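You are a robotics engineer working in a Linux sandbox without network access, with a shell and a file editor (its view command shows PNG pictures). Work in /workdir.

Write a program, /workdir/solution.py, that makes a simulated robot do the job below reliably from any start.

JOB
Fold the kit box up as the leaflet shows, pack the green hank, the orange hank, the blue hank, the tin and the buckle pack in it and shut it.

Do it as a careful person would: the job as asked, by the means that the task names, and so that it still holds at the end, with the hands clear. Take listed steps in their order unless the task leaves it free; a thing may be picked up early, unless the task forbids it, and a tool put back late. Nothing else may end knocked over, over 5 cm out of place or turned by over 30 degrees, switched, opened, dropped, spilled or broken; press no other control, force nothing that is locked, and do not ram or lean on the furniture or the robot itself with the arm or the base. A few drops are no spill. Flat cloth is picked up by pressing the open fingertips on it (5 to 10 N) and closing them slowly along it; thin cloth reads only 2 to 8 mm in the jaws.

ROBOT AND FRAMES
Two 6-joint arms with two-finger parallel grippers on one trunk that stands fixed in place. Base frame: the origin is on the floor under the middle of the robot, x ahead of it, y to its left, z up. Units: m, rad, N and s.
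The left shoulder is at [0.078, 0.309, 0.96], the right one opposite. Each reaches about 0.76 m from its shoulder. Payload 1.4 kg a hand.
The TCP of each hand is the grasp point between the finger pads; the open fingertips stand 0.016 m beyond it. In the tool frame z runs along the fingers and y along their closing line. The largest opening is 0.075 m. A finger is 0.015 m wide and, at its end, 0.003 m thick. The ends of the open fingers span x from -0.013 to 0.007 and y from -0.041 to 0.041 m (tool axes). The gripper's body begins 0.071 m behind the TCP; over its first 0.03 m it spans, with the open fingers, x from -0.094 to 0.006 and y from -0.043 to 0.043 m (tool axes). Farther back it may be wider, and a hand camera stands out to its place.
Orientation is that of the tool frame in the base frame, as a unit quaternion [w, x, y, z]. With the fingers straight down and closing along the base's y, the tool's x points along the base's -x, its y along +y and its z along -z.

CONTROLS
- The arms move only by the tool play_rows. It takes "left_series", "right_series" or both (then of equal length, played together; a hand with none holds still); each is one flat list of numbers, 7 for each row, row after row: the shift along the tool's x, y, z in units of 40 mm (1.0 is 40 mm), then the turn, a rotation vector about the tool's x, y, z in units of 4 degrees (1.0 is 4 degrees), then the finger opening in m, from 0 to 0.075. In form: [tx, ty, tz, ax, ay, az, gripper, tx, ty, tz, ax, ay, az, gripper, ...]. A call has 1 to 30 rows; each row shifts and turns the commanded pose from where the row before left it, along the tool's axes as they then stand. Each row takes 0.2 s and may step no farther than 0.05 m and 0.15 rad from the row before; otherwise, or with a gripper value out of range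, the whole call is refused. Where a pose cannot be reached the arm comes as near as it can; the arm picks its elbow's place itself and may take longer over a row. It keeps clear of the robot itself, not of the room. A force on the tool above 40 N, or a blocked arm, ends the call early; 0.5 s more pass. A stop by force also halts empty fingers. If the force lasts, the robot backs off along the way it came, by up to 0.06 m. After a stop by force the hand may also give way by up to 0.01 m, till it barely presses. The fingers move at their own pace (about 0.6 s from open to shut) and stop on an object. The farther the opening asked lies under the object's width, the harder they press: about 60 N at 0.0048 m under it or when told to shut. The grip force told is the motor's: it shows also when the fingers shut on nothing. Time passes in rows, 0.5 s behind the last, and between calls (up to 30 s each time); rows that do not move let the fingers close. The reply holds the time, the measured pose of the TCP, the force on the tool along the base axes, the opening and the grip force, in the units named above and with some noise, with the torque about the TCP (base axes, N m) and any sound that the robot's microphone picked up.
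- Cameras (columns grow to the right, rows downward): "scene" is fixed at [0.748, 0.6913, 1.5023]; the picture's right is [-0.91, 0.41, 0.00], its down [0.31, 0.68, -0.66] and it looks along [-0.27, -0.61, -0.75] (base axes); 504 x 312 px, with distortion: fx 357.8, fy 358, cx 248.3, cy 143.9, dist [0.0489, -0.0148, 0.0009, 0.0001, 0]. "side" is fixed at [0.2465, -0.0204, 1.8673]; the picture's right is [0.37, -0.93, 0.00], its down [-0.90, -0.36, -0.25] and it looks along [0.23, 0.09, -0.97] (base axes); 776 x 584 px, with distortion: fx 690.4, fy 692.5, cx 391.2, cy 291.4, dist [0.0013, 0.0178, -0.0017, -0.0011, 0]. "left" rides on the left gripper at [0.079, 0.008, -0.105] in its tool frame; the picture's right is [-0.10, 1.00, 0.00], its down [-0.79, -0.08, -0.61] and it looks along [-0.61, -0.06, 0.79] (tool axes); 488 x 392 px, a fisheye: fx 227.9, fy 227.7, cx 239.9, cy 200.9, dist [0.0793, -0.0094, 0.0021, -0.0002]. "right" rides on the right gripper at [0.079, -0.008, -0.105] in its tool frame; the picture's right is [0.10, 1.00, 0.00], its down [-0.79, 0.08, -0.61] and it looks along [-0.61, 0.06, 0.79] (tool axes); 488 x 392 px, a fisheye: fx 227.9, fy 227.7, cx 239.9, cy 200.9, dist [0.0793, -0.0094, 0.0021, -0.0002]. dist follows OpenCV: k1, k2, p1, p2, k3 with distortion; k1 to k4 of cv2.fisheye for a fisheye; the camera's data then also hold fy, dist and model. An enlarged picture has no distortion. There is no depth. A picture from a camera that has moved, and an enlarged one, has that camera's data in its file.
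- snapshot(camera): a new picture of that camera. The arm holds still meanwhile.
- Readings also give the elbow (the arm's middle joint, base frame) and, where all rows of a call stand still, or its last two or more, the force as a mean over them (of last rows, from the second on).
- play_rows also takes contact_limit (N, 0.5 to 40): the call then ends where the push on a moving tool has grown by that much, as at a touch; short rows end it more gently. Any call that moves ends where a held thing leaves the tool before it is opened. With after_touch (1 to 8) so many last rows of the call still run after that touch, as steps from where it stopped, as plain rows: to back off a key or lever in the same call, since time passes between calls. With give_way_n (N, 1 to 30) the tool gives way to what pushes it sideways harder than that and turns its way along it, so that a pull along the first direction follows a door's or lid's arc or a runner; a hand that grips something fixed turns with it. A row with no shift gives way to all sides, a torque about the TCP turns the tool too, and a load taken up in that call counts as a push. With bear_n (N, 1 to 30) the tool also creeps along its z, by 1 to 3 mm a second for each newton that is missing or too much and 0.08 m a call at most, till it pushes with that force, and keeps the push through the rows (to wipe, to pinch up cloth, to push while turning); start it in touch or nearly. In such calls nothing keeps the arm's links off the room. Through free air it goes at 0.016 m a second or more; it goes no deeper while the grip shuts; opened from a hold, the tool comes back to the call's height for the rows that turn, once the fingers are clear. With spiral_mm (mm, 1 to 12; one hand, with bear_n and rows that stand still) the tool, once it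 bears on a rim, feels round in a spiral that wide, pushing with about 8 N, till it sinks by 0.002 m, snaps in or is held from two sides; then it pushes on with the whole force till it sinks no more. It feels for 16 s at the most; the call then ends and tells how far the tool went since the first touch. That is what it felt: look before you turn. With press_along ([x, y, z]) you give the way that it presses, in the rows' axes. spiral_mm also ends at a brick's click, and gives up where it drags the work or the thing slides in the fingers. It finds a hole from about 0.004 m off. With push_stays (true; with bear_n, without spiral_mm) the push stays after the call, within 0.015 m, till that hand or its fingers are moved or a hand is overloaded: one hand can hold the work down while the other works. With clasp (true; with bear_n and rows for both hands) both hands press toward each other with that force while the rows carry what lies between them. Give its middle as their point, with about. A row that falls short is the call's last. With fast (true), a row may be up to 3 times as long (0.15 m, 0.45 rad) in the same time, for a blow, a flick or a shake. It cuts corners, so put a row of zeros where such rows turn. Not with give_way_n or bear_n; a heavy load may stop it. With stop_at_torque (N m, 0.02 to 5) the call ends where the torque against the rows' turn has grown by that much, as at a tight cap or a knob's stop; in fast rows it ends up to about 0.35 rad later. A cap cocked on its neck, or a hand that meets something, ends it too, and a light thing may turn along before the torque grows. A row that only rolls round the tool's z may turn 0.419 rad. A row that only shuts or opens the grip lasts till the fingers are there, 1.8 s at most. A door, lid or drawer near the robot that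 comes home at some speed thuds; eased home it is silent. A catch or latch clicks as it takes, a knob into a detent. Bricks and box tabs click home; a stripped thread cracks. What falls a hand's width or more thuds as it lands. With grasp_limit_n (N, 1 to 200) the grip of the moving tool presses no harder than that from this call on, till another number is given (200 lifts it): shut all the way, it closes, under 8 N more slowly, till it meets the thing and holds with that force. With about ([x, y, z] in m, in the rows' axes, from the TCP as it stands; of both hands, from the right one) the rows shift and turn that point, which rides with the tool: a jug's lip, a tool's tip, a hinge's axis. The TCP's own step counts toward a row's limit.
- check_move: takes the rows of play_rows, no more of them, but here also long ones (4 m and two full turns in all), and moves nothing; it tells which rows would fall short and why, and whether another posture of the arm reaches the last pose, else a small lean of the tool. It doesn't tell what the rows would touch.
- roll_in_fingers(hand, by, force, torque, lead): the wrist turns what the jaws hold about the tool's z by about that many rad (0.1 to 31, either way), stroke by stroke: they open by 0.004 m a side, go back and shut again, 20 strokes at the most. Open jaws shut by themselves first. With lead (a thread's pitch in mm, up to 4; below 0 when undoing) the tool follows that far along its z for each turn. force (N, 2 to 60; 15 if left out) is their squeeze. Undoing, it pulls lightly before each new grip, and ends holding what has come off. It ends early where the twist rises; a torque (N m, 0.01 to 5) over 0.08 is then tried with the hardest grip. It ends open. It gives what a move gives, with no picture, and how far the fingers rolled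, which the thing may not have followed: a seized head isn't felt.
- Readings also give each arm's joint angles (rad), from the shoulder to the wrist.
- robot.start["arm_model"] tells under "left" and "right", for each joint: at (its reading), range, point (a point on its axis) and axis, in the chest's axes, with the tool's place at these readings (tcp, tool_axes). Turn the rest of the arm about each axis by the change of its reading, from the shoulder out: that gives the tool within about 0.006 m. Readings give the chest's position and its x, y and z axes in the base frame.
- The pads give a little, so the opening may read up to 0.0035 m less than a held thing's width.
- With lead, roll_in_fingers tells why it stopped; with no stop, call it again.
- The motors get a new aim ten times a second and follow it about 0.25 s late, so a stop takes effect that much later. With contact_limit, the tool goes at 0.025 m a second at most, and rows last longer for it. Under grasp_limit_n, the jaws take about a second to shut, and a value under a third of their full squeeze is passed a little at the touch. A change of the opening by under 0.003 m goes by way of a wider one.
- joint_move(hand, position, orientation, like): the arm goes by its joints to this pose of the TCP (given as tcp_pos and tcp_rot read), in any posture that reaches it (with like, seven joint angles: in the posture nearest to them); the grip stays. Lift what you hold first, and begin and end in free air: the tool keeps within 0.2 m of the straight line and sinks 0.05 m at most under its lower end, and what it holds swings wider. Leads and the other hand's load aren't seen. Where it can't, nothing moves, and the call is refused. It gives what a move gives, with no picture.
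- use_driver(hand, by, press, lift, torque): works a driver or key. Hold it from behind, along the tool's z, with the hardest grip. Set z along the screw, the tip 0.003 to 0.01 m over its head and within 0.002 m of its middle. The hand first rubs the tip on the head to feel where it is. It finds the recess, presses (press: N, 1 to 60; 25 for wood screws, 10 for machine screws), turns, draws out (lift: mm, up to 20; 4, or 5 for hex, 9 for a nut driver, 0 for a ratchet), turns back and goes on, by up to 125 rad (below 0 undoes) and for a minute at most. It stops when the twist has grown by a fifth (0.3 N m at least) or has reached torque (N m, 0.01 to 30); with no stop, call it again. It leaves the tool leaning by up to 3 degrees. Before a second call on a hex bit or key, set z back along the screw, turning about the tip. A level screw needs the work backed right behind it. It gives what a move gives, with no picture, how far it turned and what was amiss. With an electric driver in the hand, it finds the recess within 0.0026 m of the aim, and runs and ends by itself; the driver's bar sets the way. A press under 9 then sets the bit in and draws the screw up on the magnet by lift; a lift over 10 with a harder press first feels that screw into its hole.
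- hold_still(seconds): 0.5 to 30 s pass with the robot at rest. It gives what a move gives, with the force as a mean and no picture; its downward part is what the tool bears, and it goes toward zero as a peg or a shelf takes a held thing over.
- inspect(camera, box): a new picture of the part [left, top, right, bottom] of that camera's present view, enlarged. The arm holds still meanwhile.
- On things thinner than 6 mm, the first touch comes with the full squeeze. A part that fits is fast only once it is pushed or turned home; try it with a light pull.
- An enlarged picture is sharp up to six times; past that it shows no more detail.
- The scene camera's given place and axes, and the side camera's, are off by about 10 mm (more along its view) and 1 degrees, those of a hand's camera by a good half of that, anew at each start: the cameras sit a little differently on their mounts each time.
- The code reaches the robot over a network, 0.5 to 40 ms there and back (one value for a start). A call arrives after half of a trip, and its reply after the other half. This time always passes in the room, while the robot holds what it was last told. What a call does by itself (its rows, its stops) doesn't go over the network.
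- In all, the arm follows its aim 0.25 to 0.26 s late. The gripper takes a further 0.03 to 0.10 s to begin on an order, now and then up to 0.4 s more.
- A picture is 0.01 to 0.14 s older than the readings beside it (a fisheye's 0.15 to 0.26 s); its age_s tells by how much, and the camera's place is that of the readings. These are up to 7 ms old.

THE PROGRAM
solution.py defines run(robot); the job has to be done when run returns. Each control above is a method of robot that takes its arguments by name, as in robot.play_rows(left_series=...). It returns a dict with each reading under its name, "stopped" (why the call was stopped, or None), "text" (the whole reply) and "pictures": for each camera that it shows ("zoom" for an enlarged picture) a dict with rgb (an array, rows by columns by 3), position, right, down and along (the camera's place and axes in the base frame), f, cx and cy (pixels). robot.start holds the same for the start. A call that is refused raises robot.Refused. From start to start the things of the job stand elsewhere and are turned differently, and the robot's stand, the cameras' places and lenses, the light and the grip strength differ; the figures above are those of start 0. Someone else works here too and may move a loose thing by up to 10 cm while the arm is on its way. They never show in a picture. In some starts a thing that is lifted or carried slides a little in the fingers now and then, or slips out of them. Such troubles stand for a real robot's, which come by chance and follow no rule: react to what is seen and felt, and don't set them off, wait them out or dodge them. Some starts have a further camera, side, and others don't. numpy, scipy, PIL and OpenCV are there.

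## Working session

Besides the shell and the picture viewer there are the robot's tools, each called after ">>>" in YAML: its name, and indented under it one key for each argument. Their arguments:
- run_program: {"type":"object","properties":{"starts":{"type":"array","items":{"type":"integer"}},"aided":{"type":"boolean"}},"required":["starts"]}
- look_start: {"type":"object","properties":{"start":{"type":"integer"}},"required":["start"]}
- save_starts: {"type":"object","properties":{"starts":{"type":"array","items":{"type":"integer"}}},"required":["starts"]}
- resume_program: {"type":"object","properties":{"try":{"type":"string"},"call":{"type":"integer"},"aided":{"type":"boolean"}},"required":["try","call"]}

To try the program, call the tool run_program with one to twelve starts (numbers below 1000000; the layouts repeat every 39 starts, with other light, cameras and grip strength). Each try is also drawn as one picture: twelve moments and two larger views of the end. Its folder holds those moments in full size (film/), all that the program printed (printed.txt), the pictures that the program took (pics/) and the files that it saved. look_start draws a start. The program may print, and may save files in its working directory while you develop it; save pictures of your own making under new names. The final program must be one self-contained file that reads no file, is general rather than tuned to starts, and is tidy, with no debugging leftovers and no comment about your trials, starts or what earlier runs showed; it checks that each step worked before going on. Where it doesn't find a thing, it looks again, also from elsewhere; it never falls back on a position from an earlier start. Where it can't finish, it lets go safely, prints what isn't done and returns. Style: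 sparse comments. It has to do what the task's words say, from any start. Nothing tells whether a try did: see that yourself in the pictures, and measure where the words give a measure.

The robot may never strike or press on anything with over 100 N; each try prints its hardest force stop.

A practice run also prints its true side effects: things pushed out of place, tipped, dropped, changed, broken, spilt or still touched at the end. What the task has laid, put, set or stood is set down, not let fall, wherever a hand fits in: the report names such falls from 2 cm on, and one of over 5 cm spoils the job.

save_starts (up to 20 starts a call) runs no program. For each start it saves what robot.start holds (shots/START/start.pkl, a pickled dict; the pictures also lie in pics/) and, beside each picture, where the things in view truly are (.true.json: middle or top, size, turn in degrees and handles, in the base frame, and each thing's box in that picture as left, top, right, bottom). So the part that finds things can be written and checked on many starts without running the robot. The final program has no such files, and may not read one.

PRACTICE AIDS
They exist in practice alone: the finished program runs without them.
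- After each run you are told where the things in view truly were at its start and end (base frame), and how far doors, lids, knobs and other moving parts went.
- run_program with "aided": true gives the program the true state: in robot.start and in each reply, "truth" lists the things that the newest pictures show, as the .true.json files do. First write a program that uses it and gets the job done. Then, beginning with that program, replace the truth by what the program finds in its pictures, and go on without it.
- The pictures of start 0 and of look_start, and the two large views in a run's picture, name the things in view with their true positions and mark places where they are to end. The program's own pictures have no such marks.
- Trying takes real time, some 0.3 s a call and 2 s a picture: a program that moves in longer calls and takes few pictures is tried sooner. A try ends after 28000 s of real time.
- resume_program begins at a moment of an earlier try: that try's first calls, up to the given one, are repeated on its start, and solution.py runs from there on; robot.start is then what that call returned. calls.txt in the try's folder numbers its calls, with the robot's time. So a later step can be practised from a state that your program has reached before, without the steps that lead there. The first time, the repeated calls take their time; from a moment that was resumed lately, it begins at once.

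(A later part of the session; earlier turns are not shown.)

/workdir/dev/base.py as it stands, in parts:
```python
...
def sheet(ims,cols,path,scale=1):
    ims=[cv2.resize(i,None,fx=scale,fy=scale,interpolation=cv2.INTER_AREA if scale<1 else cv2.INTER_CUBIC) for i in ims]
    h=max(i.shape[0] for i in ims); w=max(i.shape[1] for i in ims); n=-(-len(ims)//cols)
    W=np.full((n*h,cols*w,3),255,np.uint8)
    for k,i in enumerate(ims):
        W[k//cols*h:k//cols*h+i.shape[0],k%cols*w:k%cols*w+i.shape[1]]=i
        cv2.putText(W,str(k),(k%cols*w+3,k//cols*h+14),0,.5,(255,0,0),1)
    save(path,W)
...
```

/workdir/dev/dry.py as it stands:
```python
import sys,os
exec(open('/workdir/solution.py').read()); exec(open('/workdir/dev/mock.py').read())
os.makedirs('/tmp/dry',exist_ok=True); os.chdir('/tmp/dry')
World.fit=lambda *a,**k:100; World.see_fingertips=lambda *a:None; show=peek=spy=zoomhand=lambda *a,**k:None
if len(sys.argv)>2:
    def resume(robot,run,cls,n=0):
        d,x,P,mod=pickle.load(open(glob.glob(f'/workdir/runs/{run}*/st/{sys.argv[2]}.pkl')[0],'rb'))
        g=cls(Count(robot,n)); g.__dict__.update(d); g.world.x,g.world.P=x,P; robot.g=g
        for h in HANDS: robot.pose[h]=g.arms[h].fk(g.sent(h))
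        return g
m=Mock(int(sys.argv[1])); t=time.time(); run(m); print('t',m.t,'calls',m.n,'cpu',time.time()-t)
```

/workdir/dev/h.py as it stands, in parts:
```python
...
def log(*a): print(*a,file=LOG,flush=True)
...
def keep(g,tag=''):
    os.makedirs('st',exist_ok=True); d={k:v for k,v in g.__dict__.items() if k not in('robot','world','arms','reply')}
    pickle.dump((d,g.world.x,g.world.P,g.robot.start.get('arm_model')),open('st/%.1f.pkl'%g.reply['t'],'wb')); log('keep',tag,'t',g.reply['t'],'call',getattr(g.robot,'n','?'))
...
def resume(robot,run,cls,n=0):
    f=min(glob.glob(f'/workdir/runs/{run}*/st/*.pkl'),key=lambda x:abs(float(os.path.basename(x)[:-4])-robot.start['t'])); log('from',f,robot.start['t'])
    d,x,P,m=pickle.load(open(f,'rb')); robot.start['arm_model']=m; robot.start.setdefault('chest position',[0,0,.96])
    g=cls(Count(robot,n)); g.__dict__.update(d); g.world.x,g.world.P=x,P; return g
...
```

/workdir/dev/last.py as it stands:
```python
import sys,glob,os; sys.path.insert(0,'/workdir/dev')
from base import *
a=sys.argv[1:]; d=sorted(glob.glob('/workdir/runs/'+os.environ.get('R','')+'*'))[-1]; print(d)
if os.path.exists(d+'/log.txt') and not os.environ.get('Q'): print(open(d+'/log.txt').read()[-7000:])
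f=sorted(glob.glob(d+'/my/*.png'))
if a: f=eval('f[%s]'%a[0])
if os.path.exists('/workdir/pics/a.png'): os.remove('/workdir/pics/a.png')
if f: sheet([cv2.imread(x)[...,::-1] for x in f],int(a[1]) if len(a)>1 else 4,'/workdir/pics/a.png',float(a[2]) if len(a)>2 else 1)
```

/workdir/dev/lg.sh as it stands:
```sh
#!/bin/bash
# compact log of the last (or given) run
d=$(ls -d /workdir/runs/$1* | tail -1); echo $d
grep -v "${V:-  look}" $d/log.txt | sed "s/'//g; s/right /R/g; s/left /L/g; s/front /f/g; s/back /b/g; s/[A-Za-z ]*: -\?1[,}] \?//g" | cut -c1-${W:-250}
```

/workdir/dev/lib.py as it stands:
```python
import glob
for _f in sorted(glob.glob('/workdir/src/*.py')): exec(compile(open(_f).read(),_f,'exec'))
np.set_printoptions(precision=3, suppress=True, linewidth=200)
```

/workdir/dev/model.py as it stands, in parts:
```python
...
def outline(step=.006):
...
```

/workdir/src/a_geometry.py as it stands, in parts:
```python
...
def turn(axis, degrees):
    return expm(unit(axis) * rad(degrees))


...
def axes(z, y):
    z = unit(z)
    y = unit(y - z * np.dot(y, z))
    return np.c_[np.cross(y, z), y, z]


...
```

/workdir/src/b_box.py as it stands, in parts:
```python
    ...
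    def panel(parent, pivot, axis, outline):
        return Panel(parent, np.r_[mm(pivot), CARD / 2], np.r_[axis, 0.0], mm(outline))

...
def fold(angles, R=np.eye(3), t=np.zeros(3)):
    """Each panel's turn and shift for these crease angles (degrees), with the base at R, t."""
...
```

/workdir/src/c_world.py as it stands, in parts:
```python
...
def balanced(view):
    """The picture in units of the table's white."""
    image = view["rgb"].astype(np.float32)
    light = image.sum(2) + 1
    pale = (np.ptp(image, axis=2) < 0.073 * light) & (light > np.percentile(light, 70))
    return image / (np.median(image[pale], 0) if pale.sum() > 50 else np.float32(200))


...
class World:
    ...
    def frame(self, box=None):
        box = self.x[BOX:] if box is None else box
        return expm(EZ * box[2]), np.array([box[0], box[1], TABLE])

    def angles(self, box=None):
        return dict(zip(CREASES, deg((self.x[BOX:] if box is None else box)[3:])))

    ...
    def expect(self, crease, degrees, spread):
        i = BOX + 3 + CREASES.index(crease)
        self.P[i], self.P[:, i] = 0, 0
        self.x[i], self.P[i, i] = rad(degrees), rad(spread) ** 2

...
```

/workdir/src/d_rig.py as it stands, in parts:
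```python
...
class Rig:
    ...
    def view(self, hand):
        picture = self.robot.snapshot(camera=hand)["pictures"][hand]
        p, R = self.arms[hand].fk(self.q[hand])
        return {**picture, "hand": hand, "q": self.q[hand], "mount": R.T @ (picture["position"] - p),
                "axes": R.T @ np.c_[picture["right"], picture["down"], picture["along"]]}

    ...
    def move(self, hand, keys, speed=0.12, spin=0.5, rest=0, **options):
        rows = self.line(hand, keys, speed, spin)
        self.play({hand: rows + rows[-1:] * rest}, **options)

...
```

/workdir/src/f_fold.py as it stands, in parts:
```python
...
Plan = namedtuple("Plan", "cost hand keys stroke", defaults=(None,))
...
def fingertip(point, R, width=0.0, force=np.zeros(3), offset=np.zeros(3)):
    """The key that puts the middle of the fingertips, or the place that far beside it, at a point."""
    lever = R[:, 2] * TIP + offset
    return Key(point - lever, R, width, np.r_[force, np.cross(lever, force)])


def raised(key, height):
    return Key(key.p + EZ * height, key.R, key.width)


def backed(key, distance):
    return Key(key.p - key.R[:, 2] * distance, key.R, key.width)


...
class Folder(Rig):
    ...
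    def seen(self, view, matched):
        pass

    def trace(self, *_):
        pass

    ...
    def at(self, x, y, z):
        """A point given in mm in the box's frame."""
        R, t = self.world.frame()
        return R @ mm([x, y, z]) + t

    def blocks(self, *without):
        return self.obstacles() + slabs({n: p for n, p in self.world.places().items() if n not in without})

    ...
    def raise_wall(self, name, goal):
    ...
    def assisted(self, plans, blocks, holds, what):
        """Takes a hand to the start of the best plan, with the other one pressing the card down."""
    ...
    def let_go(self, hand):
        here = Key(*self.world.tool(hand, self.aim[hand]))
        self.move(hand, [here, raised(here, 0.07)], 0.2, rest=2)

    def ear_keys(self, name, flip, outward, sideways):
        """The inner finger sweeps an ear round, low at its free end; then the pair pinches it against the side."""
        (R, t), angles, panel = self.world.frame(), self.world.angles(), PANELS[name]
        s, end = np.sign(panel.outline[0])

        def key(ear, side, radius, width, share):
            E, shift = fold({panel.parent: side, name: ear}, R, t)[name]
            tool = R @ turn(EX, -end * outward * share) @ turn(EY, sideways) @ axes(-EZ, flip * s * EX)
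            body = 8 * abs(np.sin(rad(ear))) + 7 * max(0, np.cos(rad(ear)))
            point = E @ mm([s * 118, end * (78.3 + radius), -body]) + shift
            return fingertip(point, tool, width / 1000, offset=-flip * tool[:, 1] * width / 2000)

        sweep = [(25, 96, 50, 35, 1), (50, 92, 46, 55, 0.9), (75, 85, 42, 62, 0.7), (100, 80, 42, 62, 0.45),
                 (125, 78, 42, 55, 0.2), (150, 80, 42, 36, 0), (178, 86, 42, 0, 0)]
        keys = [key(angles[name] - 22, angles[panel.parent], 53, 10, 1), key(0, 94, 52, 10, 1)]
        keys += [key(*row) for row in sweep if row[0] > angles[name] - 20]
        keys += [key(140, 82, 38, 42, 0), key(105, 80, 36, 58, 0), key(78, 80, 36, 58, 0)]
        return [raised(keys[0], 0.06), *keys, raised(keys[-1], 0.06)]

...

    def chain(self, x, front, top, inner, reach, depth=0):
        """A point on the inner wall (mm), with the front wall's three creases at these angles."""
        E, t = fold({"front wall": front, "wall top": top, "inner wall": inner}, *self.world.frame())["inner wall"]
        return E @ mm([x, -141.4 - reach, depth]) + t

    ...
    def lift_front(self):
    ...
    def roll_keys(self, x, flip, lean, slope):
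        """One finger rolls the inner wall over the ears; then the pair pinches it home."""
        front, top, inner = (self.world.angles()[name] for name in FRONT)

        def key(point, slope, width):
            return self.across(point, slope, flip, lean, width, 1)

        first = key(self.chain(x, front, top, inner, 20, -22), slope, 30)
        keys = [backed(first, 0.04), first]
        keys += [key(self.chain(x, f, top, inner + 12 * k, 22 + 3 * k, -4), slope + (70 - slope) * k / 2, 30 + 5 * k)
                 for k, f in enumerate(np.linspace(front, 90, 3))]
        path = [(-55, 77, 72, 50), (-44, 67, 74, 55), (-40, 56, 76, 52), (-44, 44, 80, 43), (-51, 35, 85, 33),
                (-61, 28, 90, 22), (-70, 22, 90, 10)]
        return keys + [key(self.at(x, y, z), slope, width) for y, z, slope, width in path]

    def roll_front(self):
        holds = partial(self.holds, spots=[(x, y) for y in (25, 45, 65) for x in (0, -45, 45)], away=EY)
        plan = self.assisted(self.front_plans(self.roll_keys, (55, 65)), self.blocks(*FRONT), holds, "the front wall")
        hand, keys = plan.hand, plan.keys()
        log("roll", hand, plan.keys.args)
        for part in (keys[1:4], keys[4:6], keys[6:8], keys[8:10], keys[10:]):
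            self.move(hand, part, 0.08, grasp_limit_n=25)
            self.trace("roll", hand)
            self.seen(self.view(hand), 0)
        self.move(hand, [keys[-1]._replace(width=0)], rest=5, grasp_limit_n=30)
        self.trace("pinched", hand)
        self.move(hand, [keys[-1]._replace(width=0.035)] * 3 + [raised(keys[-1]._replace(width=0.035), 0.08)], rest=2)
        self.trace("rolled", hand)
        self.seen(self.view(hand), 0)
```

```bash
cd /workdir
python3 - <<'EOF'
s=open('src/f_fold.py').read()
i=s.index("    def ear_keys(self"); j=s.index("    def chain(self")
s=s[:i]+'''    def twist_keys(self, name, flip, outward, sideways):
        """One finger backs the side from within, next to the crease, while the other bends the ear in."""
        (R, t), angles, panel = self.world.frame(), self.world.angles(), PANELS[name]
        s, end = np.sign(panel.outline[0])
        tilt = R @ turn(EX, -end * outward) @ turn(EY, sideways) @ R.T

        def key(ear, gap):
            places = fold({panel.parent: min(angles[panel.parent], 83), name: ear}, R, t)
            (E, a), (F, b) = places[panel.parent], places[name]
            backing, bending = E @ mm([s * 143, end * 70, 3 + gap]) + a, F @ mm([s * 143, end * 121, -gap]) + b
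            tool = axes(-tilt[:, 2], flip * (bending - backing))
            width = min(OPEN, abs(tool[:, 1] @ (bending - backing)))
            return fingertip((backing + bending) / 2, tool, width, offset=tool @ [-0.003, 0, -0.011])

        first, last = key(angles[name], 17 + abs(sideways) / 7), key(30, 15)
        return [backed(first, 0.045), first, *(key(ear, 8) for ear in (20, 45, 70)), last, backed(last, 0.04)]

    def sweep_keys(self, name, flip, outward, sideways):
        """The inner finger sweeps an ear round; then the pair pinches it against the side."""
        (R, t), angles, panel = self.world.frame(), self.world.angles(), PANELS[name]
        s, end = np.sign(panel.outline[0])

        def key(ear, side, radius, width, share):
            E, shift = fold({panel.parent: side, name: ear}, R, t)[name]
            tool = R @ turn(EX, -end * outward * share) @ turn(EY, sideways) @ axes(-EZ, flip * s * EX)
            body = 8 * abs(np.sin(rad(ear))) + 7 * max(0, np.cos(rad(ear)))
            point = E @ mm([s * 122, end * (78.3 + radius), -body]) + shift
            return fingertip(point, tool, width / 1000, offset=-flip * tool[:, 1] * width / 2000)

        sweep = [(50, 90, 45, 50, 0.9), (75, 87, 42, 58, 0.7), (100, 85, 42, 60, 0.45), (125, 85, 42, 52, 0.2),
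                 (150, 85, 42, 34, 0), (178, 87, 42, 0, 0)]
        keys = [key(min(angles[name], 60) - 25, angles[panel.parent], 47, 30, 1), *(key(*row) for row in sweep)]
        keys += [key(140, 85, 38, 42, 0), key(105, 85, 36, 56, 0), key(78, 85, 36, 56, 0)]
        return [raised(keys[0], 0.055), *keys, raised(keys[-1], 0.055)]

    def at_ear(self, name, keys):
        sign = 1 if "front" in name else -1
        holds = partial(self.holds, spots=[(0, sign * y) for y in (165, 110, 60)], away=sign * EY)
        plans = [Plan(abs(sideways) / 20 + outward / 40, hand, partial(keys, name, flip, outward, sideways))
                 for hand in HANDS for flip in (1, -1) for outward in (0, 18, 35)
                 for sideways in (0, -10, 10, -20, 20, -28, 28)]
        plan = self.assisted(plans, self.blocks(name, PANELS[name].parent), holds, f"the {name}")
        log(name, plan.hand, plan.keys.args[1:])
        return plan.hand, plan.keys()

    def fold_ear(self, name):
        hand, keys = self.at_ear(name, self.twist_keys)
        self.move(hand, keys[1:5], 0.1, 0.7, rest=2, grasp_limit_n=15)
        self.trace("twist", hand)
        self.move(hand, keys[5:], 0.15, 0.7)
        self.world.expect(name, 32, 8)
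        self.trace("twisted", hand)
        hand, keys = self.at_ear(name, self.sweep_keys)
        self.move(hand, keys[1:-4], 0.1, rest=8, grasp_limit_n=15)
        self.trace("ear", hand)
        self.move(hand, keys[-4:], 0.12, rest=2)
        self.world.expect(name, 86, 5)
        self.trace("ear done", hand)

'''+s[j:]
i=s.index("        first = key(self.chain(x, front, top, inner, 20, -22)"); j=s.index("    def roll_front")
s=s[:i]+'''        first = key(self.chain(x, front, top, inner, 28, -22), slope, 30)
        keys = [backed(first, 0.04), first]
        keys += [key(self.chain(x, f, top, inner + 4 * k, 33, -3), slope + (68 - slope) * k / 2, 30 + 8 * k)
                 for k, f in enumerate(np.linspace(front, 88, 3))]
        path = [(-52, 82, 70, 50), (-45, 71, 72, 54), (-44, 58, 76, 47), (-47, 45, 80, 40), (-55, 33, 85, 30),
                (-66, 27, 90, 18), (-72, 25, 90, 10)]
'''+"        return keys + [key(self.at(x, y, z), slope, width) for y, z, slope, width in path]\n\n"+s[j:]
s=s.replace('''        for part in (keys[1:4], keys[4:6], keys[6:8], keys[8:10], keys[10:]):
            self.move(hand, part, 0.08, grasp_limit_n=25)
            self.trace("roll", hand)
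            self.seen(self.view(hand), 0)
''','''        for part in (keys[1:5], *([k] for k in keys[5:])):
            self.move(hand, part, 0.06, grasp_limit_n=25)
            self.trace("roll", hand)
''')
open('src/f_fold.py','w').write(s)
EOF
cat > solution.py <<'EOF'
exec(open('/workdir/dev/h.py').read())
def run(robot):
    g=resume(robot,'036',Dev,81)
    try:
      g.raise_wall('left side',170)
      for n in ('right front ear','left front ear','right back ear','left back ear'): g.fold_ear(n)
      g.let_go([h for h in HANDS if g.push[h].any()][0]); keep(g,'ears')
      for k in range(2): g.raise_wall('wall top',137)
      keep(g,'top'); g.lift_front(); keep(g,'lifted')
      g.roll_front(); keep(g,'rolled')
    except Trouble as e: log(e)
EOF
python3 dev/dry.py 10 166.0 | grep -v '  look' | cut -c1-90
```

```text
  stroke left side flip 1 lean 0 tilt 34 origin -102 -55 0 pin 42.0 meas 35.0 shut 8.8
5 gripped R tip -85 -55 4 | miss -0 0 -0 | F 0 0 0 | w 20.0 g 0
11 done R tip -91 -55 24 | miss -0 -0 -0 | F 0 0 0 | w 75.0 g 0
13 after R tip -96 -55 83 | miss 0 0 0 | F 0 0 0 | w 75.0 g 0
right front ear right (-1, 0, 0)
21 twist R tip 81 -84 35 | miss 0 0 -0 | F 0 0 0 | w 41.9 g 0
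23 twisted R tip 92 -97 73 | miss 0 -0 -0 | F 0 0 0 | w 54.3 g 0
right front ear right (1, 0, 0)
30 ear R tip 99 -36 22 | miss -0 0 0 | F 0 0 0 | w 0.0 g 0
32 ear done R tip 98 -96 80 | miss -0 0 -0 | F 0 0 0 | w 56.0 g 0
left front ear right (-1, 0, 0)
38 twist R tip -86 -88 35 | miss 0 -0 -0 | F 0 0 0 | w 41.9 g 0
40 twisted R tip -98 -96 73 | miss 0 0 0 | F 0 0 0 | w 54.3 g 0
left front ear right (1, 0, -20)
47 ear R tip -99 -36 22 | miss -0 0 0 | F 0 0 0 | w 0.0 g 0
49 ear done R tip -97 -96 70 | miss -0 -0 -0 | F 0 0 0 | w 56.0 g 0
right back ear left (1, 18, 0)
58 twist L tip 81 81 36 | miss -0 0 0 | F 0 0 0 | w 39.9 g 0
61 twisted L tip 92 106 72 | miss 0 -0 0 | F 0 0 0 | w 52.1 g 0
right back ear left (1, 0, -20)
72 ear L tip 99 36 22 | miss -0 -0 -0 | F 0 0 0 | w 0.0 g 0
74 ear done L tip 97 96 89 | miss -0 0 -0 | F 0 0 0 | w 56.0 g 0
left back ear left (1, 0, 0)
80 twist L tip -86 88 35 | miss 0 -0 -0 | F 0 0 0 | w 41.9 g 0
83 twisted L tip -98 96 73 | miss 0 -0 -0 | F 0 0 0 | w 54.3 g 0
left back ear left (-1, 0, 0)
90 ear L tip -99 36 22 | miss 0 0 0 | F 0 0 0 | w 0.0 g 0
92 ear done L tip -98 96 80 | miss 0 -0 -0 | F 0 0 0 | w 56.0 g 0
keep ears t 93.79999999999998 call 128
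  stroke wall top flip -1 lean 20 tilt 34 origin 0 -134 0 pin 9.5 meas 2.5 shut 4.0
99 gripped R tip -0 -159 1 | miss -0 0 -0 | F 0 0 0 | w 20.0 g 0
104 done R tip -0 -161 12 | miss -0 0 0 | F 0 0 0 | w 75.0 g 0
106 after R tip -0 -161 83 | miss 0 0 0 | F 0 0 0 | w 75.0 g 0
  stroke wall top flip -1 lean 20 tilt 48 origin -22 -134 0 pin 12.1 meas 5.1 shut 4.0
110 gripped R tip -22 -156 4 | miss -0 0 0 | F 0 0 0 | w 20.0 g 0
115 done R tip -22 -158 14 | miss -0 0 0 | F 0 0 0 | w 75.0 g 0
117 after R tip -22 -159 83 | miss -0 -0 -0 | F 0 0 0 | w 75.0 g 0
keep top t 116.59999999999997 call 140
lift right (0, 1, 0, 52)
123 pinched L tip -45 30 3 | miss -0 0 -0 | F 0 0 0 | w 0.0 g 0 R tip 0 -160 27 | miss -0 
125 lift L tip -45 30 3 | miss -0 0 -0 | F 0 0 0 | w 0.0 g 0 R tip 0 -139 62 | miss -0 0 -
128 lift L tip -45 30 3 | miss -0 0 -0 | F 0 0 0 | w 0.0 g 0 R tip -0 -79 91 | miss 0 0 0 
131 lifted R tip -0 -150 118 | miss 0 0 0 | F 0 0 0 | w 50.0 g 0
keep lifted t 130.59999999999997 call 149
roll right (25, 1, 0, 55)
135 roll R tip 25 -95 85 | miss 0 -0 0 | F 0 0 0 | w 46.0 g 0
136 roll R tip 25 -75 73 | miss 0 0 0 | F 0 0 0 | w 50.0 g 0
137 roll R tip 25 -71 63 | miss 0 -0 -0 | F 0 0 0 | w 54.0 g 0
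138 roll R tip 25 -67 52 | miss -0 0 -0 | F 0 0 0 | w 47.0 g 0
138 roll R tip 25 -67 42 | miss -0 -0 -0 | F 0 0 0 | w 40.0 g 0
139 roll R tip 25 -70 32 | miss 0 -0 -0 | F 0 0 0 | w 30.0 g 0
140 roll R tip 25 -75 27 | miss -0 -0 0 | F 0 0 0 | w 18.0 g 0
140 roll R tip 25 -77 25 | miss -0 0 -0 | F 0 0 0 | w 10.0 g 0
142 pinched R tip 25 -77 25 | miss -0 0 -0 | F 0 0 0 | w 0.0 g 0
144 rolled R tip 25 -77 105 | miss -0 0 0 | F 0 0 0 | w 35.0 g 0
keep rolled t 144.49999999999991 call 162
t 144.49999999999991 calls 59 cpu 2.616610288619995
```

>>> resume_program:
  try: "036_start10"
  call: 81
  aided: true

```text
start 10: the program ran to its end; ended at 218 s after 25 calls; force stops 1, the hardest at 40 N; side effects: kit lid is still touched; picture: runs/037_start10/film.png
truly, at the start (base frame, m): kit box middle [0.41, -0.068, 0.741], turned 4.0 degrees; green hank middle [0.61, -0.254, 0.75], turned 169.0 degrees; kit box inside top [0.41, -0.066, 0.743], turned 4.0 degrees; orange hank middle [0.394, -0.451, 0.75], turned 175.0 degrees; blue hank middle [0.473, 0.386, 0.75], turned 14.0 degrees; tin middle [0.353, -0.39, 0.749], turned 160.0 degrees; buckle pack middle [0.289, 0.377, 0.749], turned -29.0 degrees; cord end fuser plug middle [0.28, 0.553, 0.83], turned 180.0 degrees; kit box left front ear middle [0.29, -0.185, 0.741], turned to -0.0 degrees (shut 90.0, open 0.0); kit box inner wall middle [0.422, -0.235, 0.741], turned to -0.0 degrees (shut 90.0, open 0.0); kit box wall top middle [0.42, -0.206, 0.741], turned to -0.0 degrees (shut 90.0, open 0.0); top right parts cabinet drawer middle [0.495, 0.665, 0.904], slid to 0.0 (shut 0.0, open 0.125); kit box front wall middle [0.418, -0.176, 0.741], turned to -0.0 degrees (shut 90.0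, open 0.0); middle right parts cabinet drawer middle [0.495, 0.665, 0.84], slid to 0.0 (shut 0.0, open 0.125); kit box left side middle [0.282, -0.078, 0.741], turned to 0.0 degrees (shut 90.0, open 0.0); cord end fuser cord middle [0.279, 0.641, 0.76]
truly, at the end (base frame, m): kit box middle [0.423, -0.06, 0.742], turned 6.0 degrees; green hank middle [0.61, -0.254, 0.75], turned 169.0 degrees; kit box inside top [0.423, -0.058, 0.743], turned 6.0 degrees; orange hank middle [0.394, -0.451, 0.75], turned 175.0 degrees; blue hank middle [0.473, 0.386, 0.75], turned 14.0 degrees; tin middle [0.353, -0.39, 0.749], turned 160.0 degrees; buckle pack middle [0.289, 0.377, 0.749], turned -29.0 degrees; kit box lid middle [0.401, 0.15, 0.741], turned to 0.3 degrees (shut 90.0, open 0.0); kit box left front ear middle [0.33, -0.178, 0.768], turned to 4.5 degrees (shut 90.0, open 0.0); kit box back wall middle [0.412, 0.048, 0.742], turned to -0.4 degrees (shut 90.0, open 0.0); kit box left side middle [0.316, -0.072, 0.767], turned to 75.8 degrees (shut 90.0, open 0.0); kit box front wall middle [0.435, -0.168, 0.742], turned to 0.3 degrees (shut 90.0, open 0.0); kit box left back ear middle [0.304, 0.035, 0.767], turned to -1.2 degrees (shut 90.0, open 0.0); kit box right back ear middle [0.519, 0.058, 0.768], turned to -6.1 degrees (shut 90.0, open 0.0); kit box wall top middle [0.438, -0.197, 0.742], turned to 0.7 degrees (shut 90.0, open 0.0); kit box left lid wing middle [0.284, 0.141, 0.742], turned to 0.3 degrees (shut 90.0, open 0.0)
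truly, parts that move: kit box left front ear turns from 90 (shut) to 0 (open) degrees: -0 at the start, -1.3 to 18.5 on the way, 4.5 at the end; kit box inner wall turns from 90 (shut) to 0 (open) degrees: -0 at the start, -0.1 to -0 on the way, -0 at the end; kit box wall top turns from 90 (shut) to 0 (open) degrees: -0 at the start, -0.1 to 0.7 on the way, 0.7 at the end; top right parts cabinet drawer slides from 0 (shut) to 125 (open) mm: 0 at the start, 0 to 0 on the way, 0 at the end; kit box front wall turns from 90 (shut) to 0 (open) degrees: -0 at the start, -0.9 to 1 on the way, 0.3 at the end; middle right parts cabinet drawer slides from 0 (shut) to 125 (open) mm: 0 at the start, 0 to 0 on the way, 0 at the end; kit box left side turns from 90 (shut) to 0 (open) degrees: 0 at the start, 0 to 123.1 on the way, 75.8 at the end; kit box left back ear turns from 90 (shut) to 0 (open) degrees: -0.4 at the start, -1.3 to 0.5 on the way, -1.2 at the end
```

```bash
cd /workdir && Q=1 python3 dev/last.py '-5:' 5 .7; dev/lg.sh
```

```text
/workdir/runs/037_start10
/workdir/runs/037_start10
from /workdir/runs/036_start10/st/166.0.pkl 166.0
  stroke Lside flip 1 lean 0 tilt 34 origin -102 -55 0 pin 42.0 meas 37.5 shut 9.4
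171 gripped R tip -89 -57 1 | miss 4 2 2 | F -1 2 20 | w 45.6 g 0 {Lside: 83, Rside: 86, Rfear: -6} [(0.403, -0.066, 4.0, 0)]
179 done R tip -105 -57 26 | miss 14 2 -2 | F -1 -0 3 | w 74.2 g 0 {Lside: 83,Rside: 85, Rfear: -6} [(0.413, -0.067, 3.0, 0)]
180 after R tip -96 -54 68 | miss -9 -2 15 | F 3 1 -1 | w 74.8 g 0 {Lside: 83,Rside: 85, Rfear: -6} [(0.416, -0.066, 3.0, 0)]
Rfear R(-1, 0, -10)
189 twist R tip 93 -77 29 | miss -9 -7 5 | F 4 2 -1 | w 41.2 g 0 {Rfear: 76, Rside: 70,Rbear: -6} [(0.416, -0.066, 3.0, 0)]
192 twisted R tip 98 -90 72 | miss -11 -7 0 | F 12 2 -1 | w 54.0 g 0 {Rfear: 37, Rside: 69,Rbear: -6,[(0.416, -0.066, 3.0, 0)]
Rfear R(1, 0, 0)
199 ear R tip 104 -31 20 | miss -4 -6 2 | F -8 -3 0 | w 14.5 g 1 {Rfear: 172, Rside: 82,Rbear: -6,[(0.416, -0.066, 3.0, 0)]
201 ear done R tip 106 -91 75 | miss -7 -5 5 | F 0 -1 -2 | w 55.6 g 0 {Rfear: 92, Rside: 84,Rbear: -6,[(0.416, -0.066, 3.0, 0)]
Lfear R(-1, 0, 0)
207 twist R tip -96 -122 32 | miss 11 34 2 | F -3 -9 7 | w 42.7 g 4 {Lfear: 18, lid: 3, bwall: -4,Rbear: -6, Lside: 89} [(0.423, -0.061, 6.0, 1)]
209 twisted R tip -92 -96 58 | miss -6 0 15 | F -1 0 -2 | w 54.4 g 0 {Lfear: 5, Lside: 79,Rbear: -6,[(0.423, -0.061, 6.0, 0)]
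Lfear R(1, 0, -20)
216 ear R tip -86 -34 10 | miss -13 -2 12 | F 3 3 -4 | w 17.9 g 1 {Lside: 76, Lfear: 4,Rbear: -6,[(0.423, -0.06, 6.0, 0)]
stopped in row 4 (Rhand): the force on the tool passed its limit at 40 N (the readings are from after the stop); the commanded pose is now the measured one
```

View /workdir/pics/a.png

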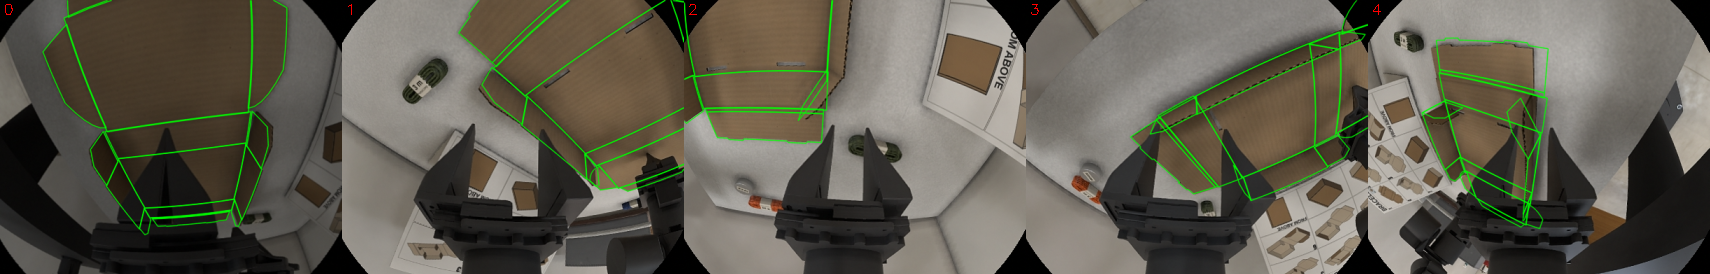

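```bash
cd /workdir
cat > /tmp/lab.py <<'EOF'
import sys,glob,pickle; sys.path.insert(0,'/workdir/dev')
exec(open('/workdir/dev/lib.py').read())
from base import sheet
def labels(image):
    r,g,b=np.moveaxis(cv2.GaussianBlur(image,(0,0),0.8),2,0); light=(r+g+b)/3+1e-3
    warm=(r-b)/light; hue=(g-b)/(r-b+1e-6)
    card=(warm>0.28)&(warm<0.95)&(hue>0.3)&(hue<0.72)&(light>0.1)
    table=(abs(warm)<0.16)&(light>0.42)
    return card.astype(np.float32)-table
ims=[]
V=[pickle.load(open(f,'rb'))[0] for f in sorted(glob.glob('/workdir/runs/035*/my/*.pkl'))[::4]]
for s,c in ((1,'left'),(5,'scene'),(12,'right'),(17,'left'),(22,'scene'),(29,'left'),(33,'right')):
    V.append(pickle.load(open(f'/workdir/shots/{s}/start.pkl','rb'))['pictures'][c])
for v in V:
    L=labels(balanced(v)); o=np.zeros_like(v['rgb']); o[L>0]=(255,160,0); o[L<0]=(90,90,255)
    ims+=[cv2.resize(v['rgb'],(300,240)),cv2.resize(o,(300,240))]
sheet(ims,6,'/workdir/pics/a.png',1)
EOF
python3 /tmp/lab.py
```

```text
(no output)
```

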